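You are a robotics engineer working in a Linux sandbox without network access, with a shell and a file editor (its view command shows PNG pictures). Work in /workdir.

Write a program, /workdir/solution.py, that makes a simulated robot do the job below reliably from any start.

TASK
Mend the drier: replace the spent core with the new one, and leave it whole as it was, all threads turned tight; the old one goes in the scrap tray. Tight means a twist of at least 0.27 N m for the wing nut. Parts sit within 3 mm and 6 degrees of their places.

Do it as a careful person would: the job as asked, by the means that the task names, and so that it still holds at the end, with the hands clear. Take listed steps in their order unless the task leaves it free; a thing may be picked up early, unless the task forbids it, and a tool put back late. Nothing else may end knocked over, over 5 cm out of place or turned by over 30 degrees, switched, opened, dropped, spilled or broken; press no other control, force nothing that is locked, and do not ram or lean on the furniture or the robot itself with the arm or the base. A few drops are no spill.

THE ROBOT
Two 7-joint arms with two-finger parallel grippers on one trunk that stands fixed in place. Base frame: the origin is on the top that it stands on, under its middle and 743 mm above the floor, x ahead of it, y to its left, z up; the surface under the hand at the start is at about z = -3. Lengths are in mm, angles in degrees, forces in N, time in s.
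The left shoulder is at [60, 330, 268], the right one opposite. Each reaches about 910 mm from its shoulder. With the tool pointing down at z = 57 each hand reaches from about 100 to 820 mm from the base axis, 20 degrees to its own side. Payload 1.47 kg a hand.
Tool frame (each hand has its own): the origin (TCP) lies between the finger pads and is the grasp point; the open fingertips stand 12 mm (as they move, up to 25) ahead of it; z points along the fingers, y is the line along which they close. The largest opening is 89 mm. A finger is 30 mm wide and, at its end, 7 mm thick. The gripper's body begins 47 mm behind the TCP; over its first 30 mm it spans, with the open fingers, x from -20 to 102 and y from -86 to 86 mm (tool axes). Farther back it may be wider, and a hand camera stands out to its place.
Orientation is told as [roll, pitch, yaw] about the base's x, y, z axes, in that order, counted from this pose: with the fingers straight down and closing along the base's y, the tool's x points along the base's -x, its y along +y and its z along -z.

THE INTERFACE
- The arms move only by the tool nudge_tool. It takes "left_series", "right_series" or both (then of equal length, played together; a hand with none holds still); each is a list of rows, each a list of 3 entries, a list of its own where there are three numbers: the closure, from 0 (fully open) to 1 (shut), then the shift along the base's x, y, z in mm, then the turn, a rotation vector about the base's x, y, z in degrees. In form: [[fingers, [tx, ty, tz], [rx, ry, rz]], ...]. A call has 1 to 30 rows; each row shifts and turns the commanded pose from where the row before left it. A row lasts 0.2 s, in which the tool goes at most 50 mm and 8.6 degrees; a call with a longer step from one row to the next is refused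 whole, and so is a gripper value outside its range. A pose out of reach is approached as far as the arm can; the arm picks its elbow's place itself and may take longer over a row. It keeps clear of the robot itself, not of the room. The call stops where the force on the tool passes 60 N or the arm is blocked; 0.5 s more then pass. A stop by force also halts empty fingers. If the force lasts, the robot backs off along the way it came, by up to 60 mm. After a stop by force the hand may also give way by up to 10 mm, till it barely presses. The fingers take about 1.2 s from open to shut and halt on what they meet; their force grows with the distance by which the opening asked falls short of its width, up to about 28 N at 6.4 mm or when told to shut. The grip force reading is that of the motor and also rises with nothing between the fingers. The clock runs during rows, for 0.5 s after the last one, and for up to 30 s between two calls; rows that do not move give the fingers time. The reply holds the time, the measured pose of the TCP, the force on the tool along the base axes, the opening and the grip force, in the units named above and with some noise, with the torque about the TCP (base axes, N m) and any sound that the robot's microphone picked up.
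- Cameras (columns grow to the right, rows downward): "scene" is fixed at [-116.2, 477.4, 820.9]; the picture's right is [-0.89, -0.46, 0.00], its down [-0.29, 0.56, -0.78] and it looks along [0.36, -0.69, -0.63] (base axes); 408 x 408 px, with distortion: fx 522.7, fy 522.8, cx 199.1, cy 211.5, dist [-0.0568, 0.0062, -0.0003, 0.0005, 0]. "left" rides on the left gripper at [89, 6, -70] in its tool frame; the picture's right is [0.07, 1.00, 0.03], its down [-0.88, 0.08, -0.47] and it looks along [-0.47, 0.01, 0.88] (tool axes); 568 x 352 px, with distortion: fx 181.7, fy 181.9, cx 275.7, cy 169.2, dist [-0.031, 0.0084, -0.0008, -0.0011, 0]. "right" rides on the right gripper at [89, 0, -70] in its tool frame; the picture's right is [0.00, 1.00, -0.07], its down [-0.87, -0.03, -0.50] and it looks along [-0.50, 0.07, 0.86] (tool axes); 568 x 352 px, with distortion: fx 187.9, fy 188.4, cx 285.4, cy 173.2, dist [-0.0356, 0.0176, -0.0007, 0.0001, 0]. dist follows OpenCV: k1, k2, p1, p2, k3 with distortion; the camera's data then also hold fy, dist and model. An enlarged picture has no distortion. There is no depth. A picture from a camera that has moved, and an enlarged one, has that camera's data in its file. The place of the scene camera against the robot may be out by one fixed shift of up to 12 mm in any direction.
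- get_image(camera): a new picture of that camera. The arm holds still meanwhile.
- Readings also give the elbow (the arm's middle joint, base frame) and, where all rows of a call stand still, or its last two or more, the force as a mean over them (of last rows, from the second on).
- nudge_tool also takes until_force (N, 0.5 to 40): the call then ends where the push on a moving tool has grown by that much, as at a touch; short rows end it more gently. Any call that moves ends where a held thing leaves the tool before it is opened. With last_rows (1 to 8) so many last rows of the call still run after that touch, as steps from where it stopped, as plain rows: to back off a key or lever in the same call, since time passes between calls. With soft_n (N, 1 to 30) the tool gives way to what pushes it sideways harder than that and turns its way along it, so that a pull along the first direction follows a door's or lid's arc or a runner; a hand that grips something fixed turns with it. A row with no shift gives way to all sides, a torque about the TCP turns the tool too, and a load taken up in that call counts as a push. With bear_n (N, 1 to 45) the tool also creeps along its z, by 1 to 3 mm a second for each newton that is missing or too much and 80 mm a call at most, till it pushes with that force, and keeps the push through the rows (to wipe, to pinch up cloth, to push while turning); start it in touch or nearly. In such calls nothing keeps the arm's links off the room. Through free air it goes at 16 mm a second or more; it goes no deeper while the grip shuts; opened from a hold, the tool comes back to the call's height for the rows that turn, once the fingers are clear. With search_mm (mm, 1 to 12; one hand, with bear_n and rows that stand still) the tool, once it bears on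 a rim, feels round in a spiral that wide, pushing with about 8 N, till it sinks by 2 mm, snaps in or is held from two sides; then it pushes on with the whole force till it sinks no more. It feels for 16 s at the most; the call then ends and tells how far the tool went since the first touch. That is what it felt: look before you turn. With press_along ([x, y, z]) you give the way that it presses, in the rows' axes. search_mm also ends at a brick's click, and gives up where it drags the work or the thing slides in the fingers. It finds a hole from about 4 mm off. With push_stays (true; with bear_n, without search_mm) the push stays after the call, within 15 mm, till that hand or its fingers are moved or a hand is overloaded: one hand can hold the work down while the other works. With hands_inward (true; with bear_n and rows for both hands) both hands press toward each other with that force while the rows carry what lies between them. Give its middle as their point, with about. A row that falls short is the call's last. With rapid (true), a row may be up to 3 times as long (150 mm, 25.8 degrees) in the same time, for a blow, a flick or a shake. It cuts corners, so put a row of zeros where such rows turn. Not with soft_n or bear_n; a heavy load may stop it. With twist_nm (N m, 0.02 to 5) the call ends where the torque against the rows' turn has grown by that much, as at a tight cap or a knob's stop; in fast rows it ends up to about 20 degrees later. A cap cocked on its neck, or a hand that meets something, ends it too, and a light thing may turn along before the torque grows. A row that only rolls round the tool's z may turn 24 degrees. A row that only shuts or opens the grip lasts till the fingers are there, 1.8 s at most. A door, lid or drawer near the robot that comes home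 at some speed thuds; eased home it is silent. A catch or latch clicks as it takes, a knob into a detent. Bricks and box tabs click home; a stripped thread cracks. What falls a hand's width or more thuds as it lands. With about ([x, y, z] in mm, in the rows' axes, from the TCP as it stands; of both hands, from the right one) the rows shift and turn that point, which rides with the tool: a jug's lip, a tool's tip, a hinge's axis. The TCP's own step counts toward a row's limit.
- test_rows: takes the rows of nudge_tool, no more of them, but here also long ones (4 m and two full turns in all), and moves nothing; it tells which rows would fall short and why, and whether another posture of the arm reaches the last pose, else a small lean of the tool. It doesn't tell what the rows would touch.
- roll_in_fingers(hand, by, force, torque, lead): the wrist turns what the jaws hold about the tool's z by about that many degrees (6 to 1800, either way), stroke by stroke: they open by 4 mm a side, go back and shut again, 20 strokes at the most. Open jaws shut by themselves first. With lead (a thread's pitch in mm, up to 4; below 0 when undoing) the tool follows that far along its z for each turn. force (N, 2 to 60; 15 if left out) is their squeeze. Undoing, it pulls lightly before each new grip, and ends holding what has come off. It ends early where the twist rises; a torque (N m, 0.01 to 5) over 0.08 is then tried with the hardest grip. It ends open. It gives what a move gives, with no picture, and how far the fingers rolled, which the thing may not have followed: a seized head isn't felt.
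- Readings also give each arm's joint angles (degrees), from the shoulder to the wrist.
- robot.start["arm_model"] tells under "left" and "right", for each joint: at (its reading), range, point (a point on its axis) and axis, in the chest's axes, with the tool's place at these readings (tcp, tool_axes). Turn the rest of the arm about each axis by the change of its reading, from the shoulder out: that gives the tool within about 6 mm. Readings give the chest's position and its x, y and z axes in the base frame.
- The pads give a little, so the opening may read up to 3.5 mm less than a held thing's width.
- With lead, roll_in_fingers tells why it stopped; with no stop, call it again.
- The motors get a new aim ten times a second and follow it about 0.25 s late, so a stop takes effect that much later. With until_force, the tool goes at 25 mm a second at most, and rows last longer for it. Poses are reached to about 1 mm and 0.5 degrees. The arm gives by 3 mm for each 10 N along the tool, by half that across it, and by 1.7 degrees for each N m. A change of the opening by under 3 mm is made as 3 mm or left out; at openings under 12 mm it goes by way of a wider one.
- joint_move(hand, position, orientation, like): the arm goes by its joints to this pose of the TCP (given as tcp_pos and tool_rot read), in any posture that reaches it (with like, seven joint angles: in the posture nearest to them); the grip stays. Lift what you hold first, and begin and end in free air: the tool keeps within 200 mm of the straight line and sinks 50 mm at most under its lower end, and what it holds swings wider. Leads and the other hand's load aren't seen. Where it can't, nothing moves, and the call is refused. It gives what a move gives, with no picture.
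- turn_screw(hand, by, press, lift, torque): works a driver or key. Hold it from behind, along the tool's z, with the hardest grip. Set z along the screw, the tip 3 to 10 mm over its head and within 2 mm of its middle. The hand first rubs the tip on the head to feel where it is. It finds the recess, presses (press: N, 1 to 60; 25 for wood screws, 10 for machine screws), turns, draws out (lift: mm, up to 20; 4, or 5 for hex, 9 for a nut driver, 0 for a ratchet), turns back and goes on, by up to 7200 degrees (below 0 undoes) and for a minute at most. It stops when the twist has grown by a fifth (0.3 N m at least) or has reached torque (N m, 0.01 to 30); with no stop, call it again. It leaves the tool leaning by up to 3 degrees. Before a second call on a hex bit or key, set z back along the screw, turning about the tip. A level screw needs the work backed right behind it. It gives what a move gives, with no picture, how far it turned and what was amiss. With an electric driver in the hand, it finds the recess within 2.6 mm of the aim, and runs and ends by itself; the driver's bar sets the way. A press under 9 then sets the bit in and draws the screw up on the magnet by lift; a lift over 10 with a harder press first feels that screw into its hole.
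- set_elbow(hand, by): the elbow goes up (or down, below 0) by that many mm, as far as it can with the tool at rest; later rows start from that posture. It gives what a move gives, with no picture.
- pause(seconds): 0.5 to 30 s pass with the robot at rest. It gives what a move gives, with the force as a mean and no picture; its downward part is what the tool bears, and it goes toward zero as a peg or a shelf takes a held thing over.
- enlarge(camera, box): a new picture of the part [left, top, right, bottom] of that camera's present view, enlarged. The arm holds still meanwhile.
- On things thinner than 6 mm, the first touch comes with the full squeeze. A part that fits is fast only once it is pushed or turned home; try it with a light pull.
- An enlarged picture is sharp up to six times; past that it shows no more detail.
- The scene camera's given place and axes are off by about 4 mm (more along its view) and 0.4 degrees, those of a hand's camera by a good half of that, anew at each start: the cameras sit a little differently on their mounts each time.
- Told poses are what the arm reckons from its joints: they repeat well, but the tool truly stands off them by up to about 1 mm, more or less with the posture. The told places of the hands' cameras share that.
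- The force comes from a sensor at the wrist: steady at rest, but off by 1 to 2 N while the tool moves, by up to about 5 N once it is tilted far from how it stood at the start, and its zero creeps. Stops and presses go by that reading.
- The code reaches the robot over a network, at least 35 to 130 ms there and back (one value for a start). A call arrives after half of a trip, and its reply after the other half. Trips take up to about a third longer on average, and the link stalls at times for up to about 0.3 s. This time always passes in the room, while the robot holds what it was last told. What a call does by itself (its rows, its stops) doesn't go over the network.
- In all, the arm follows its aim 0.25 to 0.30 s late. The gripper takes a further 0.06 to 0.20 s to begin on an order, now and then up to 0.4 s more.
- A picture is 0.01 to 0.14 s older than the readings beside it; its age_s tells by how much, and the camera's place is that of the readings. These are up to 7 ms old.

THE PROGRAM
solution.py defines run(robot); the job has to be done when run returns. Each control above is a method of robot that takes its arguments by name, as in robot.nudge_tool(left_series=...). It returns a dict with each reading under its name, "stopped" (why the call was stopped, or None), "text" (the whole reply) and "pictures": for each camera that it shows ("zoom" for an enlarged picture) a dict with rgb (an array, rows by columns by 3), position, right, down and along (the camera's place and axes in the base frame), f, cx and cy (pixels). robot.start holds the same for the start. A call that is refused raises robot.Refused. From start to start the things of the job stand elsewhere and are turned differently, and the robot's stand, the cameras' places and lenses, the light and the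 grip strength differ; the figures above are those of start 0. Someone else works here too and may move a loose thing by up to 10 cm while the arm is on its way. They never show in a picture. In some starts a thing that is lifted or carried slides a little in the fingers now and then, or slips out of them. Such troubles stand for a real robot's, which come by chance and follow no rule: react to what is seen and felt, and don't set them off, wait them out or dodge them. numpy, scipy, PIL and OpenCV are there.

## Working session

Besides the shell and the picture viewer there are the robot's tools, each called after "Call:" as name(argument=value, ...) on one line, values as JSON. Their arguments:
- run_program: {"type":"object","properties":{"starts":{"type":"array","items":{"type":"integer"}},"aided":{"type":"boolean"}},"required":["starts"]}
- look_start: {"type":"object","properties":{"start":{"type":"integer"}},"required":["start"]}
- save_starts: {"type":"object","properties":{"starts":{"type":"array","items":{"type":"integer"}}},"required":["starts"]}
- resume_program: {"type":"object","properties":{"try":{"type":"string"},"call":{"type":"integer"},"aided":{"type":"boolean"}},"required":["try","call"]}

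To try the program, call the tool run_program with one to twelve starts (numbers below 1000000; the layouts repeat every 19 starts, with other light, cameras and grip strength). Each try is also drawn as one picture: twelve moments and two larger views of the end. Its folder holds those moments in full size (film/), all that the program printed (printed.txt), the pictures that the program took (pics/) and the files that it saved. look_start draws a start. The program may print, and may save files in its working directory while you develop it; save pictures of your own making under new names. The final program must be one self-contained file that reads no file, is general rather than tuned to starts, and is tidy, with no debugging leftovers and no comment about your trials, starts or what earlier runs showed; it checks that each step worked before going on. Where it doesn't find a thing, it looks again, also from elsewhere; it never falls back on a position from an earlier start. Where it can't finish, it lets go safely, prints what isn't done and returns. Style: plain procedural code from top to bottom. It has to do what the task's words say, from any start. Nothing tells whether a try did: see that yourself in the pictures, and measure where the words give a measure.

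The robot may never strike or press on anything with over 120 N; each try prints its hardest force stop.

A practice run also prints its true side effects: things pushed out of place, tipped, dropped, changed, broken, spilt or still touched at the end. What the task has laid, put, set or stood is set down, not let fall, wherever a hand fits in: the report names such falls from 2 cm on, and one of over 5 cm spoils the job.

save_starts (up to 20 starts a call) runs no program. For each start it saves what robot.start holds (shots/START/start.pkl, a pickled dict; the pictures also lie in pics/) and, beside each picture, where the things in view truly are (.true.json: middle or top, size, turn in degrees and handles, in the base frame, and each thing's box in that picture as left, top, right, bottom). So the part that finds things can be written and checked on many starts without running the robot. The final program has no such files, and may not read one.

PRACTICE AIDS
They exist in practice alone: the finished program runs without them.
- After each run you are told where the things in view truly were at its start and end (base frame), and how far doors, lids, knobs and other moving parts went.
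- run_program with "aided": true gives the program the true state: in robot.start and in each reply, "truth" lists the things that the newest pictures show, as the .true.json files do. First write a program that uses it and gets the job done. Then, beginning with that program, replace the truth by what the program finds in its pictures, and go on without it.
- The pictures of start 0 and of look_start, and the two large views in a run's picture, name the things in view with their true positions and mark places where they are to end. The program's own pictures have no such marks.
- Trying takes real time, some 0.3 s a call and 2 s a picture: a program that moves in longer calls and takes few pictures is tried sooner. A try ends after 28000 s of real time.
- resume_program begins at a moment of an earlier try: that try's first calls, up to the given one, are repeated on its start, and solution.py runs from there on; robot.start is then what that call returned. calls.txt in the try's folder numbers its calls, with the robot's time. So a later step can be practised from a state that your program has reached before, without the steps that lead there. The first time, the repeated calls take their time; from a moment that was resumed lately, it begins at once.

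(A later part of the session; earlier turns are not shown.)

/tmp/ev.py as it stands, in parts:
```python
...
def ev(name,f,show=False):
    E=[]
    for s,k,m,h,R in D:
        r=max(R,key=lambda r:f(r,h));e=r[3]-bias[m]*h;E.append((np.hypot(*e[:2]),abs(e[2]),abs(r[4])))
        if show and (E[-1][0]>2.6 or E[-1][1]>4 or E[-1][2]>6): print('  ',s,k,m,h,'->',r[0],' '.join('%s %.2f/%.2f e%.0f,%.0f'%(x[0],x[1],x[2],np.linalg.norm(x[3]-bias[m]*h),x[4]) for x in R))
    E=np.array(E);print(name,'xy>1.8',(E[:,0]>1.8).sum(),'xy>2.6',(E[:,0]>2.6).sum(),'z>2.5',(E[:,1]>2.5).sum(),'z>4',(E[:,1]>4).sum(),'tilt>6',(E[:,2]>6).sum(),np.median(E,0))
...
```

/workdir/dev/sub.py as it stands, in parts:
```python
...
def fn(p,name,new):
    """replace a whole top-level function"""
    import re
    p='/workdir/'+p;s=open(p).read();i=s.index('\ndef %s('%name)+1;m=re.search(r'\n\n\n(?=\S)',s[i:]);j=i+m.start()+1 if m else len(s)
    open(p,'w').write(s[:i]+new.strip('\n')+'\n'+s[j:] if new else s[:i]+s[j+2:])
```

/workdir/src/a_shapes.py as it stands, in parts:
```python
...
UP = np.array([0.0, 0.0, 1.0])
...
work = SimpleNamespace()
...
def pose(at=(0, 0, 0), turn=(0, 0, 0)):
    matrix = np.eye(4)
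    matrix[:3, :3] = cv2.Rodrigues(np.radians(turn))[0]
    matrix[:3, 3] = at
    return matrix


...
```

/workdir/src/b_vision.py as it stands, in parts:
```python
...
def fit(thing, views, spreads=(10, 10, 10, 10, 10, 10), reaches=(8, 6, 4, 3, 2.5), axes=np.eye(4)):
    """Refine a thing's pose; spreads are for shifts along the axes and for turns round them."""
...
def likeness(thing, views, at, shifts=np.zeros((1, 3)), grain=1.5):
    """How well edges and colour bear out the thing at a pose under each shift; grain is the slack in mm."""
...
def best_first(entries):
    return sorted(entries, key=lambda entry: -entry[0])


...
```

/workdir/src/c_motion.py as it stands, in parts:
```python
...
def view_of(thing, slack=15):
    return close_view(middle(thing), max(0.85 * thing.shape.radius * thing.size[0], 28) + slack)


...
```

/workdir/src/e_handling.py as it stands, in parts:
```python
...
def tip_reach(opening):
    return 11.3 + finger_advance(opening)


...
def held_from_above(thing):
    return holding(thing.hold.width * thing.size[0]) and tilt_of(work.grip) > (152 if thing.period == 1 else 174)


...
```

```bash
cd /workdir && sed -n 36,62p src/b_vision.py; awk '/^def look_in_hand/,/^def [a-k,m-z]/' old/src_v5/e_handling.py; cat dev/i1.py dev/off.py dev/sub.py
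```

```text
                           free=np.ones(picture["rgb"].shape[:2], np.uint8))
    view.fingers = [SimpleNamespace(shape=work.finger, size=np.ones(3), pose=tool @ at) for at in finger_poses(opening)]
    for solid in hand_solids(opening)[:9]:
        pixels = project(view.lens, apply(inv(work.mount), solid)).astype(np.int32)
        cv2.fillConvexPoly(view.free, cv2.convexHull(pixels), 0)
    return view


def to_camera(view):
    return inv(view.tool @ work.mount)


def outline(shape, eye):
    """Numbers of the edge samples that show from the eye, which is given in the shape's frame."""
    rays = eye - shape.points
    left, right = (rays * shape.left).sum(1) > 0, (rays * shape.right).sum(1) > 0
    chosen = np.flatnonzero((left != right) | (shape.sharp & left))
    return chosen[~hidden(shape.hulls, shape.points[chosen], eye)]


def in_sight(view, points, things):
    """Which points of the room are in the picture and not behind one of the things."""
    eye = (view.tool @ work.mount)[:3, 3]
    seen = in_picture(view.lens, project(view.lens, apply(to_camera(view), points)))
    for thing in things:
        off_ray = norm(np.cross(unit(points - eye), middle(thing) - eye), axis=1)
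        near = np.flatnonzero(seen & (off_ray < thing.shape.radius * thing.size.max()))
def look_in_hand():
    """Measure how the part sits in the fingers; returns whether it is seen there."""
    thing, view = work.held, view_of(work.held, 8)
    pads = view.tool @ pose(UP * (tip_reach(work.opening) - 8))
    slides, hangs = box([0], [0], np.arange(2, -20, -1.0)), held_from_above(thing)
    tries, results = [], []
    for swing in range(-30, 31, 3):
        start = pads @ pose(turn=(0, swing, 0)) @ inv(pads) @ view.tool @ work.grip
        scores = likeness(thing, [view], start, slides)
        tries.append((scores.max() + (swing == 0), raised(start, slides[scores.argmax(), 2]), swing))
    for _, thing.pose, swing in best_first(tries)[:3]:
        share = fit(thing, [view], (2, 0.3, 3, 0.5, 1 if hangs and not swing else 3, 0.5), axes=view.tool)
        results.append((share - 0.1 * (swing != 0), thing.pose))
        if hangs and results[0][0] > 0.35:
            break
    share, at = best_first(results)[0]
    if share > 0.35:
        work.grip = inv(view.tool) @ at
    thing.pose = work.tool @ work.grip
    return share > 0.35


def lower_onto(thing, goals, stops, exact):
    """Lower the held part onto the best of the (cost, pose) goals, checking it at these heights above."""
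    room, options = room_round(thing), []
    for cost, goal in goals:
        tool = goal @ inv(work.grip)
        tool = raised(tool, np.clip(work.table + 0.1 - hand_level(tool, work.opening + 14), 0, 14))
        options.append((cost + crowding(room, tool, work.opening + 14) + wrist_cost(tool), goal, tool))
    best = best_in_reach(options, lambda option: route(raised(option[2], stops[0]))
                         + [option[2], option[2] @ pose(-80 * UP)])
    if not best:
        raise Mishap("there is no room to set down the " + thing.name)
    goal, force = best[1], 14 if thing is work.shell else 5
    thing.clues.append(goal)
    travel(raised(best[2], stops[0]))
    if not exact:
        watch_for_moved_things()
    for height, lower in zip(stops, stops[1:] + [-8 if exact else -14]):
        if not look_in_hand() and exact:
            raise Mishap(f"the {thing.name} sits badly in the fingers")
        if exact:
            settle_on(raised(goal, height) @ inv(work.grip))
        if feel_to(raised(work.tool, goal[2, 3] + lower - thing.pose[2, 3]), force):
            break
    if exact and thing.pose[2, 3] - goal[2, 3] > 3.5:
        play([row()] * 3, bear_n=force, search_mm=4)
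    if thing.pose[2, 3] - goal[2, 3] > (3.5 if exact else 22):
        raise Mishap(f"the {thing.name} does not go into its place")
    work.grip = inv(work.tool) @ raised(thing.pose, goal[2, 3] - thing.pose[2, 3])
    thing.pose, thing.set_down = goal, True


def turned_ways(thing, goals, cost=0.0):
"""compare old and new look_in_hand on saved views"""
exec(open('/workdir/dev/off.py').read())
import re
new=look_in_hand
s=open('/workdir/old/src_v5/e_handling.py').read();i=s.index('def look_in_hand');exec(s[i:s.index('\n\n\n',i)]);old=look_in_hand
N=0;B=0
for d in sorted(glob.glob('runs/%s_start*'%sys.argv[1])):
    s=d[5:]
    for l in open(d+'/log.txt'):
        m=re.search(r'look_in_hand -> (\w+) (.*?) \[.* true \[(.*?)\].* tilt (\d+) v(\d+)-',l)
        if not m: continue
        n=int(m[5]);R=[]
        for f in old,new:
            restore(s,n);V=views(s,[n]);view_of=lambda *a:V[0]
            r=f();R.append((r,middle(work.held),work.held.pose))
        N+=1;dp=norm(R[0][1]-R[1][1]);da=norm(turn_of(inv(R[0][2])@R[1][2]))
        if R[0][0]!=R[1][0] or dp>0.8 or da>1.5:
            B+=1;print(s,n,m[2],'true',m[3],m[4],*['| %s %s %.0f'%(a,b,tilt_of(c)) for a,b,c in R],flush=True)
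print(N,B)
"""offline harness: exec the src files, load saved pictures"""
import pickle,glob,sys,time
sys.path.insert(0,'/workdir')
from mont import mont
for _f in sorted(glob.glob('/workdir/src/*.py')): exec(compile(open(_f).read(),_f,'exec'))
np.set_printoptions(precision=1,suppress=True,linewidth=200)
def toolof(st):
    T=pose(st['left_tcp_pos']);T[:3,:3]=Rotation.from_euler('xyz',st['left_tool_rot'],degrees=True).as_matrix()@np.diag([-1.,1,-1]);return T
def loadviews(files,reset=True):
    P=[pickle.load(open(f,'rb')) for f in files]
    if reset:
        work.things=[];work.finger=finger_shape();work.told_mount=inv(toolof(P[0]['state']))@camera_pose(P[0]);work.mount=work.told_mount.copy();work.table=-5.
    V=[make_view(p,p['state']['left_gripper_width']) for p in P]
    for v,p in zip(V,P): v.truth=p.get('truth');v.rgb=p['rgb']
    return V
def truth(V):
    T={}
    for v in V:
        for t in v.truth or []:
            if 'centre' in t: T.setdefault(t['name'],{})[t['centre'][1]]=t
    return {k:[x[j] for j in sorted(x)] for k,x in T.items()}
def overlay(v,things=None,z=1):
    im=(255*(np.clip(v.image,0,255)/255)**0.75).astype(np.uint8)
    if z!=1: im=cv2.resize(im,None,fx=z,fy=z)
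    for t in (others() if things is None else things):
        m=match_edges(v,t,3)
        if not m: continue
        u=project(v.lens,apply(to_camera(v)@sized(t),m.points));ok=(abs(misses([m]))<1.3)&(m.trust>.25)
        for a,o in zip(u,ok):
            x,y=np.round((a+.5)*z-.5).astype(int);im[y:y+1,x:x+1]=(0,255,255) if o else (255,0,255)
    return im
def desc(t,at=None):
    at=t.pose if at is None else at
    return '%s %s foot %.1f yaw %.1f tilt %.1f size %s'%(t.name,middle(t,at),at[2,3],bearing(at[:3,0]),tilt_of(at),(t.size*100))
import os
def rundir(start): return sorted(glob.glob('/workdir/runs/*_start%s'%start))[-1] if str(start).isdigit() else '/workdir/runs/'+start
def restore(start,n):
    """set up work as it was when view n was taken"""
    p=pickle.load(open(rundir(start)+'/v%03d.pkl'%n,'rb'))
    if not hasattr(work,'nuts'):
        set_up(SimpleNamespace(start=pickle.load(open('/workdir/shots/0/start.pkl','rb'))))
    for k,v in p['work'].items(): setattr(work,k,v)
    for t,(a,s) in zip(work.things,p['things']): t.pose,t.size=a,s
    work.held=([t for t,h in zip(work.things,p['held']) if h]+[None])[0]; work.opening=p['opening']
    for nut,side in zip(work.nuts,(-1,1)): nut.side,nut.snug,nut.tight=side,False,False
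    return p
def views(start,ns):
    V=[]
    for n in ns:
        p=pickle.load(open(rundir(start)+'/v%03d.pkl'%n,'rb'));p['rgb']=cv2.imdecode(p['rgb'],1)
        v=make_view(p,p['opening'],p.get('gain',1));v.rgb=p['rgb'];v.truth=p['truth'];v.n=n;V.append(v)
    return V
def sheet(name,ims,cols=2):
    ims=[np.dstack([i]*3) if i.ndim==2 else i for i in ims];ims=[i if i.dtype==np.uint8 else (np.clip(i,0,1)*255).astype(np.uint8) for i in ims]
    ims=[cv2.resize(i,ims[0].shape[1::-1]) for i in ims];ims+=[0*ims[0]]*(-len(ims)%cols)
    cv2.imwrite(name,np.vstack([np.hstack(ims[i:i+cols]) for i in range(0,len(ims),cols)])[...,::-1])
def sub(p,a,b):
    p='/workdir/'+p;s=open(p).read();assert s.count(a)==1,(p,s.count(a),a);open(p,'w').write(s.replace(a,b))
def fn(p,name,new):
    """replace a whole top-level function"""
    import re
    p='/workdir/'+p;s=open(p).read();i=s.index('\ndef %s('%name)+1;m=re.search(r'\n\n\n(?=\S)',s[i:]);j=i+m.start()+1 if m else len(s)
    open(p,'w').write(s[:i]+new.strip('\n')+'\n'+s[j:] if new else s[:i]+s[j+2:])
```

```bash
cd /workdir && cat dev/i2.py; echo ------; cat /tmp/ev.py; ls /tmp/c1.pkl /tmp/c2.pkl; cat mk.sh lg.sh; cat dev/debug.py; cat dev/drop.py | head -80
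```

```text
"""candidates of look_in_hand with their scores and errors"""
exec(open('/workdir/dev/off.py').read())
import re
out=[]
for d in sorted(sum([glob.glob('runs/%s_start*'%a) for a in sys.argv[2:]],[])):
    s=d[5:]
    for l in open(d+'/log.txt'):
        m=re.search(r'look_in_hand -> (\w+) (.*?) \[.* true \[(.*?)\].* tilt (\d+) v(\d+)-',l)
        if not m: continue
        n=int(m[5]);restore(s,n);view=views(s,[n])[0];thing=work.held;T=np.array(m[3].split(','),float)
        pads = view.tool @ pose(UP * (tip_reach(work.opening) - 8))
        def best(swing,slides):
            start = pads @ pose(turn=(0, swing, 0)) @ inv(pads) @ view.tool @ work.grip
            sc=likeness(thing,[view],start,slides);return sc.max(),pose(slides[sc.argmax()])@start
        down=box([0],[0],range(2,-32,-1));ax=-down@view.tool[:3,:3].T
        C=[('as',view.tool@work.grip),('near',best(0,box([0],[0],range(2,-4,-1)))[1]),('slid',best(0,down)[1])]
        C+=[('swung',at) for _,at in best_first([best(sw,np.vstack([down,ax])) for sw in range(-30,31,3) if sw])[:2]]
        C+=[('swung0',at) for _,at in best_first([best(sw,down[:6]) for sw in range(-30,31,3) if sw])[:1]]
        R=[]
        for k,thing.pose in C:
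            q=fit(thing,[view],(2,.3,3,.5,1 if held_from_above(thing) and k[:5]!='swung' else 3,.5),axes=view.tool)
            R.append((k,q,likeness(thing,[view],thing.pose)[0],middle(thing)-T,tilt_of(thing.pose)-int(m[4]),norm(middle(thing)-middle(thing,view.tool@work.grip))))
        out.append((s,n,m[2],held_from_above(thing),R))
pickle.dump(out,open(sys.argv[1],'wb'))
------
import pickle,numpy as np
np.set_printoptions(precision=1,suppress=True)
D=pickle.load(open('/tmp/c1.pkl','rb'))+pickle.load(open('/tmp/c2.pkl','rb'))
bias={n:np.median([R[0][3] for s,k,m,h,R in D if m==n and h],axis=0) for n in set(d[2] for d in D)};print(bias,len(D))
def ev(name,f,show=False):
    E=[]
    for s,k,m,h,R in D:
        r=max(R,key=lambda r:f(r,h));e=r[3]-bias[m]*h;E.append((np.hypot(*e[:2]),abs(e[2]),abs(r[4])))
        if show and (E[-1][0]>2.6 or E[-1][1]>4 or E[-1][2]>6): print('  ',s,k,m,h,'->',r[0],' '.join('%s %.2f/%.2f e%.0f,%.0f'%(x[0],x[1],x[2],np.linalg.norm(x[3]-bias[m]*h),x[4]) for x in R))
    E=np.array(E);print(name,'xy>1.8',(E[:,0]>1.8).sum(),'xy>2.6',(E[:,0]>2.6).sum(),'z>2.5',(E[:,1]>2.5).sum(),'z>4',(E[:,1]>4).sum(),'tilt>6',(E[:,2]>6).sum(),np.median(E,0))
for k in 'as','near','slid': ev(k,lambda r,h:r[0]==k)
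for b in 1.2,1.5,2,3:
    for base in 'as','near':
        ev('%s %.1f'%(base,b),lambda r,h:r[1]*r[2]*{base:b if h else 1.1,'slid':1.1,'swung':1,'swung0':1}.get(r[0],0),b==2 and base=='as')
/tmp/c1.pkl
/tmp/c2.pkl
#!/bin/sh
# mk.sh [extra dev files] : builds solution.py
cd /workdir; cat src/*.py "$@" > solution.py; python3 -c "import ast;ast.parse(open('solution.py').read())"; wc -l solution.py
#!/bin/bash
# lg.sh start [from [to]] : compact log of the last run of that start
d=$(ls -d /workdir/runs/*_start$1 | tail -1)
awk -v a=${2:-0} -v b=${3:-99999} '$1>=a && $1<=b' $d/log.txt | grep -v "twist_nm': 0.12.*[0-9]  $" | grep -v " straight " | sed -e 's/  */ /g' -e 's/stopped in row [0-9]* (left hand): the//' -e 's/ cpu [0-9.]*//' -e 's/\[ /[/g' | cut -c1-${W:-200}


# ======== debug wrapper (development only)
import pickle as _pk, time as _tm, traceback as _tb
_D = SimpleNamespace(n=0, depth=0, truth={}, clock=0, stop=None, touched=set(), tw=[], elbow=450)
np.set_printoptions(precision=1, suppress=True, linewidth=200)
_TN = {"shell": "drier shell"}
def _desc(t):
    if getattr(t, 'pose', None) is None: return t.name + ' ?'
    s = '%s %s foot %.1f yaw %.1f tilt %.1f' % (t.name, middle(t), t.pose[2, 3], bearing(t.pose[:3, 0]), tilt_of(t.pose))
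    L = _D.truth.get(_TN.get(t.name, t.name))
    if L:
        x = min(L, key=lambda x: norm(np.array(x['centre']) - middle(t)))
        s += ' | true %s foot %s yaw %s tilt %s' % ([int(a) for a in x['centre']], x.get('foot_top_z', [None])[0], x['yaw'], x['tilt'])
    return s
_LOG = []
def _say(*a):
    with open('log.txt', 'a') as f: print('%6.1f %s' % (_D.clock, ' ' * _D.depth), *a, file=f)
class _Proxy:
    def __init__(s, r): s.r = r; s.start = r.start; s.Refused = r.Refused; s.calls = 0
    def __getattr__(s, name):
        def f(**k):
            r = getattr(s.r, name)(**k); s.calls += 1
            if 'clock' in r: _D.clock = r['clock']
            if r.get('pictures') and r.get('truth'):
                T = {}
                for t in r['truth']:
                    if 'centre' in t: T.setdefault(t['name'], []).append(t)
                for n, L in T.items():
                    for t in L:
                        O = _D.truth.get(n, [])
                        h = getattr(work, 'held', None)
                        if O and len(O) >= len(L) + (n == 'wing nut' and len(L) == 1) and min(norm(np.array(o['centre']) - t['centre']) for o in O) > 8 and n not in _D.touched: _say('MOVED', n, [o['centre'] for o in O], t['centre'], t['yaw'], t['tilt'])
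                    if not (h and _TN.get(h.name, h.name) == n): _D.touched.discard(n)
                _D.truth.update(T)
            if getattr(work, 'held', None): _D.touched.add(_TN.get(work.held.name, work.held.name))
            if 'left_elbow' in r and r['left_elbow'][2] < _D.elbow - 30: _D.elbow = r['left_elbow'][2]; _say('elbow', r['left_elbow'], r['left_joint angles'])
            if name == 'joint_move' and k['hand'] == 'left': _say('straight', work.reading['left_joint angles'], r['left_joint angles'], r['stopped'] or '')
            if name == 'nudge_tool' and abs(r['left_ft_torque'][2]) > .1 and not r['stopped']: _D.tw.append('%.0f:%.2f' % (r['left_tool_rot'][2], r['left_ft_torque'][2]))
            if name == 'nudge_tool' and (r['stopped'] or 'search_mm' in k or norm(r['left_contact_force']) > 14):
                ex = [l for l in r['text'].split('\n') if not l.startswith(('left', 'right', 'chest', 'clock'))]
                _say('.', {a: b for a, b in k.items() if 'series' not in a}, r['left_tcp_pos'], r['left_tool_rot'][2], 'F', r['left_contact_force'], 'Tz', r['left_ft_torque'][2], 'w', r['left_gripper_width'], (r['stopped'] or '').split('): ')[-1][:40], ex if 'search_mm' in k else '')
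            if name == 'test_rows' and 'every row' not in r['text']: _D.short = getattr(_D, 'short', 0) + 1; (_D.short % 10 == 1) and _say('x', r['text'][:130])
            return r
        return f
_make_view = make_view
def make_view(picture, opening, gain=1):
    v = _make_view(picture, opening, gain); v.n = _D.n
    d = dict(picture); d['rgb'] = cv2.imencode('.png', picture['rgb'])[1]
    d.update(opening=opening, gain=gain, truth=dict(_D.truth), clock=_D.clock, calls=work.robot.calls, work={k: getattr(work, k, None) for k in ('mount', 'told_mount', 'table', 'grey', 'grip', 'tool', 'wrist', 'closure', 'lens', 'edge', 'gain')},
             things=[(t.pose, t.size) for t in work.things], held=[t is work.held for t in work.things])
    _pk.dump(d, open('v%03d.pkl' % _D.n, 'wb')); _D.n += 1
    return v
def _wrap(name):
    g = globals()[name]
    def f(*a, **k):
        n0 = _D.n; _D.depth += 1; t0 = _tm.process_time(); held = getattr(work, 'held', None)
        try: r = g(*a, **k)
        finally: _D.depth -= 1
        t = a[0] if a and hasattr(a[0], 'shape') and hasattr(a[0], 'name') else held
        vs = [v.n for v in a[1]] if len(a) > 1 and isinstance(a[1], list) and a[1] and hasattr(a[1][0], 'n') else list(range(n0, _D.n))
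        _say(name, '->', np.round(r, 2) if isinstance(r, float) else (r if not isinstance(r, (list, np.ndarray, SimpleNamespace)) else ''), _desc(t) if t else '', 'v%d-%d' % (vs[0], vs[-1]) if vs else '',
             ('grip %s %s' % (work.grip[:3, 3], work.grip[:2, 2] * 57.3)) if name == 'look_in_hand' else '', 'q %.2f l %.2f' % (_D.q, _D.l) if name in ('identify', 'still_there', 'look_in_hand') else '', 'c%d cpu %.1f' % (work.robot.calls, _tm.process_time() - t0))
        if name == 'turn_tight': _say('  twists', *_D.tw[-14:]); _D.tw = []
        if name in ('pick', 'lower_onto'): _say('  tool', work.tool[:3, 3], 'yaw %.0f lean' % yaw_of(work.tool), lean_of(work.tool)[:2], 'wrist %.0f w %.1f' % (work.wrist, work.opening))
        if name == 'measure_drier':
            m = inv(work.told_mount) @ work.mount; _say('  mount', m[:3, 3], turn_of(m), 'size %.3f table %.1f' % (work.base.size[0], work.table), _desc(work.shell))
        if name == 'survey': _say('  edge', bearing(work.edge), work.edge[2], 'gain', 100 * work.gain, 'grey', work.grey)
        if name == _D.stop: raise Trouble('debug stop')
        return r
    globals()[name] = f
_D.q = _D.l = 0
_fit, _likeness = fit, likeness
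def fit(*a, **k):
    r = _fit(*a, **k); l = _likeness(a[0], a[1], a[0].pose)[0]
    if getattr(_D, 'key', None) != (a[1][0].n if a[1] else 0, id(a[0])) or r * l > _D.q * _D.l: _D.q, _D.l = r, l
    _D.key = (a[1][0].n if a[1] else 0, id(a[0])); return r
_fws = fit_with_size
def fit_with_size(*a, **k):
    r = _fws(*a, **k); l = _likeness(a[0], a[1], a[0].pose)[0]
    if getattr(_D, 'key', None) != (a[1][0].n if a[1] else 0, id(a[0])) or r * l > _D.q * _D.l: _D.q, _D.l = r, l
    _D.key = (a[1][0].n if a[1] else 0, id(a[0])); return r
for _n in 'find_on_table measure_drier survey identify still_there hunt pick look_in_hand lower_onto straddle take_nut_off put_nut_on turn_tight tighten_nut'.split():
    if _n in globals(): _wrap(_n)
_print = print
def print(*a, **k):
    _print(*a, **k)
    if 'file' not in k: _say('PRINT', *a)
_run = run
def run(robot):
    try: _run(_Proxy(robot))
    except Exception: _tb.print_exc(); print(_tb.format_exc())
    _say('END real %.0f cpu %.0f pictures %d' % (_tm.time() - _T0, _tm.process_time(), _D.n))
_T0 = _tm.time()


# ======== deliberate drops (development only)
_PLANS = {(366.5, 138.5, 414.7, 419.1, -263.7, 384.8): [('wing nut', 1, 'across', 0.1), ('spring plate', 1, 'across', 0.3)], (388.9, 52.3, 333.2, 306.6, -242.3, 439.6): [('spent core', 1, 'across', 0.15), ('wing nut', 3, 'across', 0.9)], (371.4, 121.6, 367.6, 364.8, -142.5, 411.8): [('shell', 1, 'across', 0.3), ('wing nut', 4, 'across', 0.6)], (390.6, -29.6, 332.9, 373.3, -419.3, 420.9): [('wing nut', 2, 'across', 0.4), ('new core', 1, 'across', 0.7)], (388.8, 45.2, 314.4, 285.8, -267.4, 414.0): [('spring plate', 1, 'across', 0.5), ('shell', 2, 'across', 0.7)], (373.5, 117.7, 445.0, 359.6, -153.5, 443.1): [('wing nut', 1, 'rise', 12), ('spent core', 1, 'across', 0.4)], (319.2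, 30.4, 366.5, 379.0, -351.4, 393.2): [('new core', 1, 'across', 0.85), ('wing nut', 3, 'across', 0.7)], (377.1, 105.7, 452.2, 346.7, -182.7, 469.2): [('shell', 1, 'rise', 100), ('spring plate', 2, 'across', 0.8)], (391.2, -16.1, 409.2, 416.5, -382.7, 357.4): [('wing nut', 2, 'across', 0.05), ('spring plate', 2, 'across', 0.4)], (373.4, 118.4, 406.3, 333.4, -205.7, 452.6): [('spring plate', 1, 'across', 0.2), ('spent core', 1, 'across', 0.6)], (319.3, 26.9, 365.7, 299.0, -252.9, 434.7): [('spring plate', 1, 'across', 0.4), ('shell', 2, 'rise', 25), ('wing nut', 3, 'across', 0.5)], (385.1, 70.9, 378.2, 339.9, -314.5, 376.5): [('spent core', 1, 'across', 0.75), ('shell', 2, 'across', 0.2), ('wing nut', 4, 'across', 0.85)]}
_D.picks = {}; _D.plan = None; _D.armed = None
_pick0 = pick
def pick(thing, goal=None):
    r = _pick0(thing, goal)
    if _D.plan is None:
        key = np.r_[work.robot.start['left_tcp_pos'], work.robot.start['right_tcp_pos']]
        _D.plan = sum([p for k, p in _PLANS.items() if norm(key - k) < 3], [])
    return r
_take_hold0 = take_hold
def take_hold(thing):
    _take_hold0(thing); _D.at = work.tool[:3, 3].copy()
_lower0 = lower_onto
def lower_onto(thing, *a):
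    if _D.plan is None:
        key = np.r_[work.robot.start['left_tcp_pos'], work.robot.start['right_tcp_pos']]
        _D.plan = sum([p for k, p in _PLANS.items() if norm(key - k) < 3], [])
    n = _D.picks[thing.name] = _D.picks.get(thing.name, 0) + 1
    _D.armed = ([p for p in _D.plan if p[:2] == (thing.name, n)] + [None])[0]
    try: return _lower0(thing, *a)
    finally: _D.armed = None
_getattr0 = _Proxy.__getattr__
def _getattr(s, name):
    f = _getattr0(s, name)
    if name != 'nudge_tool' or not _D.armed or not work.held: return f
    def g(**k):
        rows = k['left_series']; P = work.tool[:3, 3] + np.cumsum([r[1] for r in rows], axis=0) - _D.at
        goal = (work.held.clues[-1] @ inv(work.grip))[:3, 3] - _D.at
        hit = np.flatnonzero(P[:, 2] >= _D.armed[3] if _D.armed[2] == 'rise' else norm(P[:, :2], axis=1) >= _D.armed[3] * norm(goal[:2]))
        if _D.armed[2] == 'rise' and not len(hit): hit = np.flatnonzero(norm(P[:, :2], axis=1) > 3)[:1] - 1
        if not len(hit): return f(**k)
        f(left_series=rows[:max(hit[0], 0) + 1]); _say('DROP', _D.armed, P[hit[0]] + _D.at); _D.armed = None
        f(left_series=[[0, [0, 0, 0], [0, 0, 0]]]); f(left_series=[[0, [0, 0, 20], [0, 0, 0]]] * 2)
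        return f(left_series=[[1, [0, 0, 0], [0, 0, 0]]])
    return g
_Proxy.__getattr__ = _getattr
```

```bash
cd /workdir && cat > /tmp/ev2.py <<'E'
exec(open('/tmp/ev.py').read().split("for k in 'as'")[0])
for b in 2,3,4:
  for acc in 0.35,0.45,0.55,0.65,2:
    ev('b %.1f acc %.2f'%(b,acc),lambda r,h:r[1]*r[2]*{'as':b if h else 1.1,'slid':1.1,'swung':1}.get(r[0],0)+(r[0]=='as' and h and r[1]>acc),b==3 and acc==0.55)
E
python3 /tmp/ev2.py | cut -c1-230
```

```text
{'shell': array([ 0. , -0. ,  2.2]), 'spring plate': array([-0.1,  0.1, -1.3]), 'spent core': array([0.2, 0.3, 0. ]), 'new core': array([ 0.1, -0.1,  0.3]), 'wing nut': array([ 0.1, -0.1,  0.3])} 523
b 2.0 acc 0.35 xy>1.8 26 xy>2.6 17 z>2.5 32 z>4 16 tilt>6 14 [0.7 0.6 0.4]
b 2.0 acc 0.45 xy>1.8 26 xy>2.6 17 z>2.5 29 z>4 14 tilt>6 14 [0.7 0.6 0.4]
b 2.0 acc 0.55 xy>1.8 26 xy>2.6 17 z>2.5 23 z>4 12 tilt>6 14 [0.7 0.5 0.4]
b 2.0 acc 0.65 xy>1.8 27 xy>2.6 17 z>2.5 21 z>4 11 tilt>6 14 [0.7 0.5 0.4]
b 2.0 acc 2.00 xy>1.8 30 xy>2.6 17 z>2.5 22 z>4 11 tilt>6 16 [0.7 0.5 0.4]
b 3.0 acc 0.35 xy>1.8 26 xy>2.6 17 z>2.5 32 z>4 16 tilt>6 14 [0.7 0.6 0.4]
b 3.0 acc 0.45 xy>1.8 26 xy>2.6 17 z>2.5 29 z>4 14 tilt>6 14 [0.7 0.6 0.4]
   020_start12 137 spring plate False -> slid as 0.36/0.04 e283,180 near 0.45/0.05 e283,179 slid 0.38/0.06 e284,178 swung 0.40/0.02 e288,169 swung 0.41/0.04 e290,177 swung0 0.43/0.04 e283,178
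   020_start12 174 spring plate False -> swung as 0.27/0.00 e260,120 near 0.29/-0.01 e261,118 slid 0.29/0.02 e262,120 swung 0.31/0.09 e265,100 swung 0.45/0.05 e268,141 swung0 0.30/0.07 e260,99
   020_start12 251 new core False -> swung as 0.21/0.00 e21,-176 near 0.19/0.01 e22,-177 slid 0.19/0.01 e22,-177 swung 0.56/0.20 e11,-168 swung 0.81/0.29 e1,-174 swung0 0.26/0.04 e23,-156
   020_start12 256 new core True -> as as 0.76/0.23 e1,-179 near 0.76/0.23 e1,-179 slid 0.76/0.23 e1,-179 swung 0.54/0.18 e26,-173 swung 0.49/0.15 e9,-176 swung0 0.65/0.20 e1,-178
   020_start16 92 spent core False -> as as 0.65/0.13 e4,-177 near 0.66/0.13 e4,-177 slid 0.66/0.13 e4,-177 swung 0.54/0.08 e18,-161 swung 0.52/0.12 e11,-166 swung0 0.68/0.11 e5,-171
   020_start16 99 spent core True -> as as 0.66/0.22 e1,-178 near 0.67/0.23 e1,-180 slid 0.67/0.23 e1,-180 swung 0.49/0.19 e10,-174 swung 0.73/0.23 e1,-178 swung0 0.73/0.23 e1,-178
   020_start16 111 spring plate True -> slid as 0.28/-0.00 e220,0 near 0.40/0.06 e221,0 slid 0.69/0.21 e216,0 swung 0.57/0.20 e211,12 swung 0.62/0.22 e215,2 swung0 0.28/0.08 e222,30
   020_start16 139 shell True -> as as 0.79/0.21 e303,0 near 0.79/0.21 e303,0 slid 0.79/0.21 e303,0 swung 0.79/0.21 e303,0 swung 0.44/0.10 e300,5 swung0 0.79/0.21 e303,0
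   020_start16 140 shell True -> as as 0.73/0.22 e260,0 near 0.73/0.22 e260,0 slid 0.73/0.22 e260,0 swung 0.45/0.14 e256,3 swung 0.74/0.21 e260,0 swung0 0.45/0.14 e256,3
   020_start16 144 wing nut True -> as as 0.69/0.08 e243,1 near 0.69/0.08 e243,1 slid 0.69/0.08 e243,1 swung 0.69/0.09 e243,0 swung 0.54/0.09 e242,13 swung0 0.69/0.09 e243,0
   020_start16 152 wing nut True -> as as 0.67/0.09 e230,0 near 0.69/0.09 e230,0 slid 0.69/0.09 e230,0 swung 0.50/0.12 e231,10 swung 0.46/0.10 e234,29 swung0 0.50/0.12 e231,10
   020_start17 135 wing nut False -> swung as 0.60/0.23 e1,-1 near 0.60/0.23 e1,-1 slid 0.60/0.23 e1,-1 swung 0.64/0.26 e3,-3 swung 0.59/0.24 e4,-8 swung0 0.65/0.26 e3,-3
   020_start4 100 spring plate False -> swung as 0.36/0.03 e433,1 near 0.32/0.02 e433,3 slid 0.30/0.04 e433,1 swung 0.35/0.12 e433,-16 swung 0.44/0.13 e433,-18 swung0 0.44/0.06 e433,-14
   020_start8 147 spent core False -> swung as 0.34/-0.02 e177,0 near 0.36/-0.01 e176,1 slid 0.43/-0.01 e176,1 swung 0.33/0.09 e177,27 swung 0.42/0.09 e177,31 swung0 0.44/0.07 e176,30
   020_start8 153 spent core False -> slid as 0.83/0.22 e178,0 near 0.84/0.23 e178,0 slid 0.84/0.23 e178,0 swung 0.69/0.22 e178,2 swung 0.84/0.21 e178,1 swung0 0.69/0.22 e178,2
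   020_start8 160 spent core True -> as as 0.80/0.25 e77,0 near 0.80/0.25 e77,0 slid 0.80/0.25 e77,0 swung 0.57/0.20 e76,3 swung 0.50/0.15 e71,2 swung0 0.57/0.20 e76,3
   020_start8 165 new core True -> as as 0.71/0.17 e277,-179 near 0.71/0.17 e277,-179 slid 0.71/0.17 e277,-179 swung 0.68/0.15 e277,-178 swung 0.52/0.14 e272,-173 swung0 0.68/0.15 e277,-178
   020_start9 92 spent core False -> slid as 0.74/0.11 e3,-148 near 0.68/0.12 e2,-148 slid 0.68/0.12 e2,-148 swung 0.48/0.14 e7,-145 swung 0.47/0.16 e6,-142 swung0 0.64/0.12 e1,-147
   020_start9 98 spent core True -> as as 0.62/0.21 e0,-179 near 0.62/0.21 e0,-179 slid 0.62/0.21 e0,-179 swung 0.56/0.22 e0,-179 swung 0.45/0.17 e8,-176 swung0 0.56/0.22 e0,-179
   020_start9 138 wing nut False -> swung as 0.45/0.05 e4,-1 near 0.45/0.05 e4,-1 slid 0.45/0.05 e4,-1 swung 0.43/0.05 e4,7 swung 0.39/0.08 e3,13 swung0 0.43/0.05 e4,7
   021_start310 69 shell True -> as as 0.56/0.09 e6,0 near 0.83/0.21 e0,0 slid 0.83/0.21 e0,0 swung 0.82/0.21 e1,0 swung 0.46/0.11 e7,8 swung0 0.46/0.09 e7,3
   019_start12 110 new core True -> as as 0.50/0.11 e4,-5 near 0.48/0.10 e4,-5 slid 0.48/0.10 e4,-5 swung 0.55/0.14 e14,9 swung 0.56/0.13 e14,8 swung0 0.57/0.11 e6,7
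   022_start11 120 spring plate False -> slid as 0.26/0.03 e25,-60 near 0.38/0.03 e23,-61 slid 0.32/0.08 e5,-61 swung 0.27/0.09 e4,-50 swung 0.26/0.07 e5,-43 swung0 0.39/0.08 e20,-37
   022_start11 176 new core True -> swung as 0.13/0.00 e23,-14 near 0.19/0.01 e23,-14 slid 0.31/0.05 e16,-14 swung 0.30/0.08 e10,-7 swung 0.32/0.09 e9,-6 swung0 0.41/0.07 e22,16
   022_start18 82 new core True -> as as 0.80/0.24 e1,-180 near 0.80/0.24 e1,-180 slid 0.80/0.24 e1,-180 swung 0.71/0.18 e1,-178 swung 0.59/0.15 e13,-174 swung0 0.71/0.18 e1,-178
b 3.0 acc 0.55 xy>1.8 26 xy>2.6 17 z>2.5 23 z>4 12 tilt>6 14 [0.7 0.5 0.4]
b 3.0 acc 0.65 xy>1.8 26 xy>2.6 17 z>2.5 22 z>4 11 tilt>6 14 [0.7 0.5 0.4]
b 3.0 acc 2.00 xy>1.8 26 xy>2.6 17 z>2.5 22 z>4 11 tilt>6 14 [0.7 0.5 0.4]
b 4.0 acc 0.35 xy>1.8 26 xy>2.6 17 z>2.5 32 z>4 16 tilt>6 14 [0.7 0.6 0.4]
b 4.0 acc 0.45 xy>1.8 26 xy>2.6 17 z>2.5 31 z>4 15 tilt>6 14 [0.7 0.6 0.4]
b 4.0 acc 0.55 xy>1.8 26 xy>2.6 17 z>2.5 28 z>4 13 tilt>6 14 [0.7 0.6 0.4]
b 4.0 acc 0.65 xy>1.8 26 xy>2.6 17 z>2.5 28 z>4 13 tilt>6 14 [0.7 0.6 0.4]
b 4.0 acc 2.00 xy>1.8 26 xy>2.6 17 z>2.5 28 z>4 13 tilt>6 14 [0.7 0.6 0.4]
```

```bash
cd /workdir && cat > /tmp/ev2.py <<'E'
exec(open('/tmp/ev.py').read().split("for k in 'as'")[0])
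D=[d for d in D if min(np.linalg.norm(r[3]) for r in d[4])<40]
for d in D:
    d[4][:]=[r[:4]+((r[4]+90)%180-90,)+r[5:] for r in d[4]]
for b in 1.5,2,2.5,3:
  for off in 0,0.05,0.1,0.2:
    ev('b %.1f off %.2f'%(b,off),lambda r,h:r[1]*(r[2]+off)*{'as':b if h else 1.1,'slid':1.1,'swung':1}.get(r[0],0),b==2 and off==0.05)
E
python3 /tmp/ev2.py | cut -c1-230
```

```text
{'shell': array([ 0. , -0. ,  2.2]), 'wing nut': array([ 0.1, -0.1,  0.3]), 'spent core': array([0.2, 0.3, 0. ]), 'spring plate': array([-0.1,  0.1, -1.3]), 'new core': array([ 0.1, -0.1,  0.3])} 523
b 1.5 off 0.00 xy>1.8 24 xy>2.6 6 z>2.5 11 z>4 0 tilt>6 14 [0.7 0.5 0.4]
b 1.5 off 0.05 xy>1.8 17 xy>2.6 5 z>2.5 11 z>4 1 tilt>6 4 [0.7 0.5 0.4]
b 1.5 off 0.10 xy>1.8 16 xy>2.6 5 z>2.5 10 z>4 1 tilt>6 3 [0.7 0.5 0.4]
b 1.5 off 0.20 xy>1.8 16 xy>2.6 5 z>2.5 10 z>4 1 tilt>6 3 [0.7 0.5 0.4]
b 2.0 off 0.00 xy>1.8 18 xy>2.6 5 z>2.5 11 z>4 0 tilt>6 6 [0.7 0.5 0.4]
   020_start12 251 new core False -> swung as 0.21/0.00 e21,4 near 0.19/0.01 e22,3 slid 0.19/0.01 e22,3 swung 0.56/0.20 e11,12 swung 0.81/0.29 e1,6 swung0 0.26/0.04 e23,24
   020_start16 92 spent core False -> slid as 0.65/0.13 e4,3 near 0.66/0.13 e4,3 slid 0.66/0.13 e4,3 swung 0.54/0.08 e18,19 swung 0.52/0.12 e11,14 swung0 0.68/0.11 e5,9
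   020_start17 135 wing nut False -> swung as 0.60/0.23 e1,-1 near 0.60/0.23 e1,-1 slid 0.60/0.23 e1,-1 swung 0.64/0.26 e3,-3 swung 0.59/0.24 e4,-8 swung0 0.65/0.26 e3,-3
   020_start9 92 spent core False -> as as 0.74/0.11 e3,32 near 0.68/0.12 e2,32 slid 0.68/0.12 e2,32 swung 0.48/0.14 e7,35 swung 0.47/0.16 e6,38 swung0 0.64/0.12 e1,33
   020_start9 138 wing nut False -> as as 0.45/0.05 e4,-1 near 0.45/0.05 e4,-1 slid 0.45/0.05 e4,-1 swung 0.43/0.05 e4,7 swung 0.39/0.08 e3,13 swung0 0.43/0.05 e4,7
   019_start12 110 new core True -> as as 0.50/0.11 e4,-5 near 0.48/0.10 e4,-5 slid 0.48/0.10 e4,-5 swung 0.55/0.14 e14,9 swung 0.56/0.13 e14,8 swung0 0.57/0.11 e6,7
   022_start11 120 spring plate False -> slid as 0.26/0.03 e25,-60 near 0.38/0.03 e23,-61 slid 0.32/0.08 e5,-61 swung 0.27/0.09 e4,-50 swung 0.26/0.07 e5,-43 swung0 0.39/0.08 e20,-37
   022_start11 176 new core True -> swung as 0.13/0.00 e23,-14 near 0.19/0.01 e23,-14 slid 0.31/0.05 e16,-14 swung 0.30/0.08 e10,-7 swung 0.32/0.09 e9,-6 swung0 0.41/0.07 e22,16
b 2.0 off 0.05 xy>1.8 14 xy>2.6 5 z>2.5 11 z>4 1 tilt>6 3 [0.7 0.5 0.4]
b 2.0 off 0.10 xy>1.8 14 xy>2.6 5 z>2.5 11 z>4 1 tilt>6 3 [0.7 0.5 0.4]
b 2.0 off 0.20 xy>1.8 14 xy>2.6 5 z>2.5 11 z>4 1 tilt>6 3 [0.7 0.5 0.4]
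b 2.5 off 0.00 xy>1.8 14 xy>2.6 5 z>2.5 11 z>4 0 tilt>6 4 [0.7 0.5 0.4]
b 2.5 off 0.05 xy>1.8 14 xy>2.6 5 z>2.5 11 z>4 1 tilt>6 3 [0.7 0.5 0.4]
b 2.5 off 0.10 xy>1.8 14 xy>2.6 5 z>2.5 14 z>4 2 tilt>6 3 [0.7 0.5 0.4]
b 2.5 off 0.20 xy>1.8 14 xy>2.6 5 z>2.5 17 z>4 3 tilt>6 3 [0.7 0.5 0.4]
b 3.0 off 0.00 xy>1.8 14 xy>2.6 5 z>2.5 11 z>4 0 tilt>6 4 [0.7 0.5 0.4]
b 3.0 off 0.05 xy>1.8 14 xy>2.6 5 z>2.5 14 z>4 2 tilt>6 3 [0.7 0.5 0.4]
b 3.0 off 0.10 xy>1.8 14 xy>2.6 5 z>2.5 18 z>4 4 tilt>6 3 [0.7 0.5 0.4]
b 3.0 off 0.20 xy>1.8 14 xy>2.6 5 z>2.5 21 z>4 6 tilt>6 3 [0.7 0.5 0.4]
```

```bash
cd /workdir && cat > /tmp/p.py <<'E'
import sys;sys.path.insert(0,'dev')
from sub import *
fn('src/e_handling.py','look_in_hand','''
def look_in_hand():
    """Measure how the part sits in the fingers, also if it has slid or swung; returns whether it is seen there."""
    thing, view = work.held, view_of(work.held, 8)
    pads, hangs = view.tool @ pose(UP * (tip_reach(work.opening) - 8)), held_from_above(thing)
    slides = np.vstack([np.outer(range(-2, 32), way) for way in (-UP, view.tool[:3, 2])])
    tries, results = [], []
    for swing in range(-30, 31, 3):
        start = pads @ pose(turn=(0, swing, 0)) @ inv(pads) @ view.tool @ work.grip
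        scores = likeness(thing, [view], start, slides)
        tries.append((scores.max() + (swing == 0), pose(slides[scores.argmax()]) @ start))
    # Most likely it sits as it was gripped, and it slides more readily than it swings.
    starts = [view.tool @ work.grip] + [start for _, start in best_first(tries)[:3]]
    for thing.pose, odds in zip(starts, (2 if hangs else 1.1, 1.1, 1, 1)):
        share = fit(thing, [view], (2, 0.3, 3, 0.5, 1 if hangs and odds > 1 else 3, 0.5), axes=view.tool)
        results.append((odds * share * (0.05 + likeness(thing, [view], thing.pose)[0]), share, thing.pose))
    _, share, at = best_first(results)[0]
    if share > 0.35:
        work.grip = inv(view.tool) @ at
    thing.pose = work.tool @ work.grip
    return share > 0.35
''')
E
python3 /tmp/p.py; (time python3 dev/i1.py 021 | cut -c1-200) 2>&1 | tail -30 & (python3 dev/i1.py 022 | cut -c1-200 > /tmp/i22.txt) ; wait; tail -30 /tmp/i22.txt
```

```text
021_start304 53 spent core true 347, 161, 89 2 | True [347.  161.4  88.5] 0 | True [346.8 161.7  86.4] 0
021_start304 138 wing nut true 259, -84, 193 1 | True [258.4 -83.9 192.1] 0 | True [258.5 -84.6 190.9] 0
021_start305 52 spent core true 312, 82, 89 1 | True [312.8  82.4  89.3] 1 | True [312.7  82.5  88.2] 1
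021_start305 64 spring plate true 168, -74, 149 0 | True [167.3 -74.  143.9] 0 | True [167.3 -74.1 147.4] 1
021_start307 42 spring plate true 490, 10, 37 1 | True [489.6  10.   34. ] 1 | True [490.2   9.4  35.6] 0
021_start308 26 wing nut true 189, -109, 23 0 | True [ 189.2 -110.3   22.5] 0 | True [ 189.2 -110.2   24. ] 0
021_start308 30 wing nut true 415, 146, 23 0 | True [415.3 145.3  22.7] 1 | True [415.3 145.5  24.6] 0
021_start308 44 spring plate true 145, -20, 31 0 | True [144.8 -19.5  27.5] 0 | True [145.1 -20.   28.2] 1
021_start308 93 spring plate true 335, -55, 143 1 | True [335.  -55.1 139.8] 1 | True [335.1 -55.1 141.7] 0
021_start309 30 wing nut true 145, 70, 26 0 | True [145.   70.4  24.8] 0 | True [144.9  70.1  26.1] 0
021_start309 63 spring plate true 278, -34, 146 1 | True [278.3 -34.6 128.2] 0 | True [278.6 -33.2 144.8] 0
021_start310 29 wing nut true 385, 161, 27 0 | True [385.6 160.9  27.4] 0 | True [385.7 160.9  29.2] 0
021_start310 51 spent core true 247, 296, 87 1 | True [246.6 296.   87. ] 0 | True [246.6 296.   85.7] 0
021_start310 64 spring plate true 306, -5, 148 1 | True [304.4  -7.1 143.7] 0 | True [305.6  -5.8 146.8] 1
021_start311 43 spring plate true 460, 55, 36 0 | True [459.7  55.7  32.7] 1 | True [459.5  55.2  34.7] 0
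021_start312 64 spring plate true 303, -60, 136 0 | True [303.2 -62.1 131.9] 0 | True [303.9 -60.7 134.7] 0
021_start313 41 spring plate true 129, 40, 36 1 | True [129.2  38.6  34.6] 1 | True [129.6  39.8  35.6] 0
021_start314 84 spring plate true 151, -112, 149 0 | True [ 150.2 -111.2  146.3] 0 | True [ 150.7 -112.5  148.6] 0
021_start315 51 spent core true 304, 159, 79 1 | True [305.2 159.5  79.8] 1 | True [305.  160.1  78.2] 1
021_start315 63 spring plate true 245, -94, 134 1 | True [246.2 -95.5 131.8] 0 | True [245.6 -93.1 130.8] 0
135 20

real	0m36.900s
user	0m35.796s
sys	0m0.655s
022_start0 118 wing nut true 253, 40, 193 1 | True [253.   39.9 183.6] 0 | True [253.1  39.2 193. ] 1
022_start10 65 spent core true 138, 146, 88 2 | True [138.9 146.8  87.9] 0 | True [138.9 146.1  88.4] 0
022_start11 120 spring plate true 390, -5, 7 180 | True [385.1  -4.8  25.4] 118 | False [385.2  -4.8  31.5] 119
022_start11 142 spring plate true 474, 159, 30 119 | True [475.  159.8  28.8] 120 | True [475.1 159.7  30.2] 119
022_start13 59 spring plate true 295, 160, 31 1 | True [294.1 161.5  27.8] 0 | True [295.  160.4  30.4] 0
022_start13 106 spring plate true 282, -26, 140 1 | True [281.8 -24.5 136. ] 1 | True [282.4 -25.8 138.5] 1
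022_start17 81 spring plate true 216, -119, 148 1 | True [ 215.  -117.8  144.8] 0 | True [ 215.7 -118.5  146.4] 0
022_start17 140 wing nut true 338, 276, 31 6 | False [339.1 279.8  32.7] 16 | True [337.4 275.4  30.5] 6
022_start18 43 spring plate true 175, 11, 29 1 | True [174.6  12.   24.7] 0 | True [175.2  10.8  27.2] 0
022_start18 52 spent core true 223, 169, 81 2 | True [223.4 169.   81.7] 0 | True [223.2 169.4  80.3] 0
022_start18 88 spring plate true 305, -126, 140 1 | True [ 304.2 -125.2  136.9] 0 | True [ 304.8 -126.3  139.2] 0
022_start19 110 spring plate true 254, -23, 152 1 | True [253.5 -24.7 149.3] 0 | True [253.9 -23.9 151.3] 0
022_start20 25 wing nut true 474, 56, 31 0 | True [473.9  53.3  32.6] 24 | True [474.5  56.6  31.6] 0
022_start3 79 spring plate true 205, -125, 36 0 | True [ 206.2 -125.7   32.2] 0 | True [ 206.3 -125.8   35.8] 0
022_start3 157 spring plate true 347, -78, 148 1 | True [347.  -79.4 145.8] 0 | True [346.9 -79.5 149.6] 0
022_start3 167 wing nut true 354, -137, 187 0 | True [ 355.6 -136.9  187.1] 0 | True [ 355.4 -136.3  187.9] 0
022_start34 25 wing nut true 190, -110, 29 0 | True [ 190.1 -109.6   29.2] 0 | True [ 190.2 -109.5   31.1] 0
022_start34 85 spring plate true 331, -105, 154 1 | True [ 331.  -105.7  150.5] 0 | True [ 331.7 -104.6  153.2] 1
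022_start4 30 wing nut true 415, 145, 21 0 | True [414.8 144.8  21. ] 0 | True [414.9 145.1  23.2] 0
022_start5 29 wing nut true 415, 85, 22 1 | True [414.4  84.9  21.4] 0 | True [414.5  85.1  23.8] 0
111 20
```

```bash
cd /workdir && cat dev/g8.py; ls runs | tail -30
```

```text
exec(open('/workdir/dev/off.py').read())
restore('015_start200',3)
for s in [int(a) for a in sys.argv[1:]]:
    d=os.path.basename(sorted(glob.glob('/workdir/runs/01[2345]_start%d'%s))[-1])
    p=pickle.load(open(rundir(d)+'/v003.pkl','rb'))
    work.mount=work.told_mount=p['work']['told_mount']
    V=views(d,range(4));work.table=-5
    for t in work.things[:-1]: t.pose=None
    work.grey=grey_of(V)
    o=[find_on_table(work.shell, V, (0.9, 0.98), [[1, 1, 1]], 4, 0.94 * SEAT_HEIGHT)]
    q=pickle.load(open(sorted(glob.glob(rundir(d)+'/v0*.pkl'))[:14][-1],'rb'));work.mount=q['work']['mount'];work.table=q['work']['table']
    work.base.pose,work.base.size=work.shell.pose,work.shell.size
    V+=[v for v in views(d,range(4,12)) if v.lens.dist is not None]
    for thing, sizes, stretches, count, least in (
                (work.leaflet, (0.94, 0.98, 1.02, 1.06), [[1, 1, 1]], 16, 0.4),
                (work.tray, [(0.92, 0.92, 1), (0.92, 1.04, 1), (1.04, 1.04, 1)], np.eye(3), 3, 0.5),
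                (work.fresh, [work.base.size], [[0, 0, 0]], 250, 0.6)):
        sh=find_on_table(thing, V, sizes, stretches, count);T=q['truth'].get(thing.name)
        o+=[sh,norm(middle(thing)[:2]-T[0]['centre'][:2]) if T else -1]
    if 'leaflet' in q['truth']: o.append(work.leaflet.size[0]*418/q['truth']['leaflet'][0]['size'][0])
    measure_far_edge(V);sh=q['truth']['drier shell'][0]
    print(s-190,' '.join('%.2f'%x for x in o),'edge',round(bearing(work.edge)),sh['yaw']+90,-past_edge(np.array([sh['centre']])))
020_start2
020_start4
020_start6
020_start7
020_start8
020_start9
021_start304
021_start305
021_start306
021_start307
021_start308
021_start309
021_start310
021_start311
021_start312
021_start313
021_start314
021_start315
022_start0
022_start10
022_start11
022_start13
022_start17
022_start18
022_start19
022_start20
022_start3
022_start34
022_start4
022_start5
```

```bash
cd /workdir && (python3 dev/g8.py 190 191 192 193 194 195 196 197 198 199 > /tmp/g8a.txt 2>&1 &) ; timeout 560 python3 dev/g8.py 200 201 202 203 204 205 206 207 208 > /tmp/g8b.txt 2>&1; sleep 15; cat /tmp/g8a.txt /tmp/g8b.txt
```

```text
10 0.60 0.84 1.24 0.68 1.16 0.81 0.99 0.99 edge -7 -7.0 [445.6]
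11 0.80 0.86 2.77 0.71 2.83 0.92 0.99 1.00 edge -3 -3.0 [445.4]
12 0.84 0.93 1.01 0.71 0.35 0.93 0.89 1.00 edge 4 4.0 [450.2]
13 0.76 0.82 0.88 0.63 2.47 0.93 1.74 1.00 edge -4 -4.0 [446.9]
14 0.78 0.84 4.96 0.65 2.40 0.95 1.29 0.98 edge -1 -2.0 [454.3]
15 0.84 0.86 2.75 0.68 1.46 0.92 1.12 0.99 edge 5 5.0 [447.3]
16 0.84 0.88 3.29 0.67 1.52 0.97 1.82 1.00 edge -1 -1.0 [448.4]
17 0.85 0.89 1.94 0.74 1.60 0.91 1.13 0.99 edge 5 5.0 [445.1]
18 0.76 0.88 3.58 0.76 0.73 0.91 1.48 1.00 edge -4 -4.0 [447.]
```

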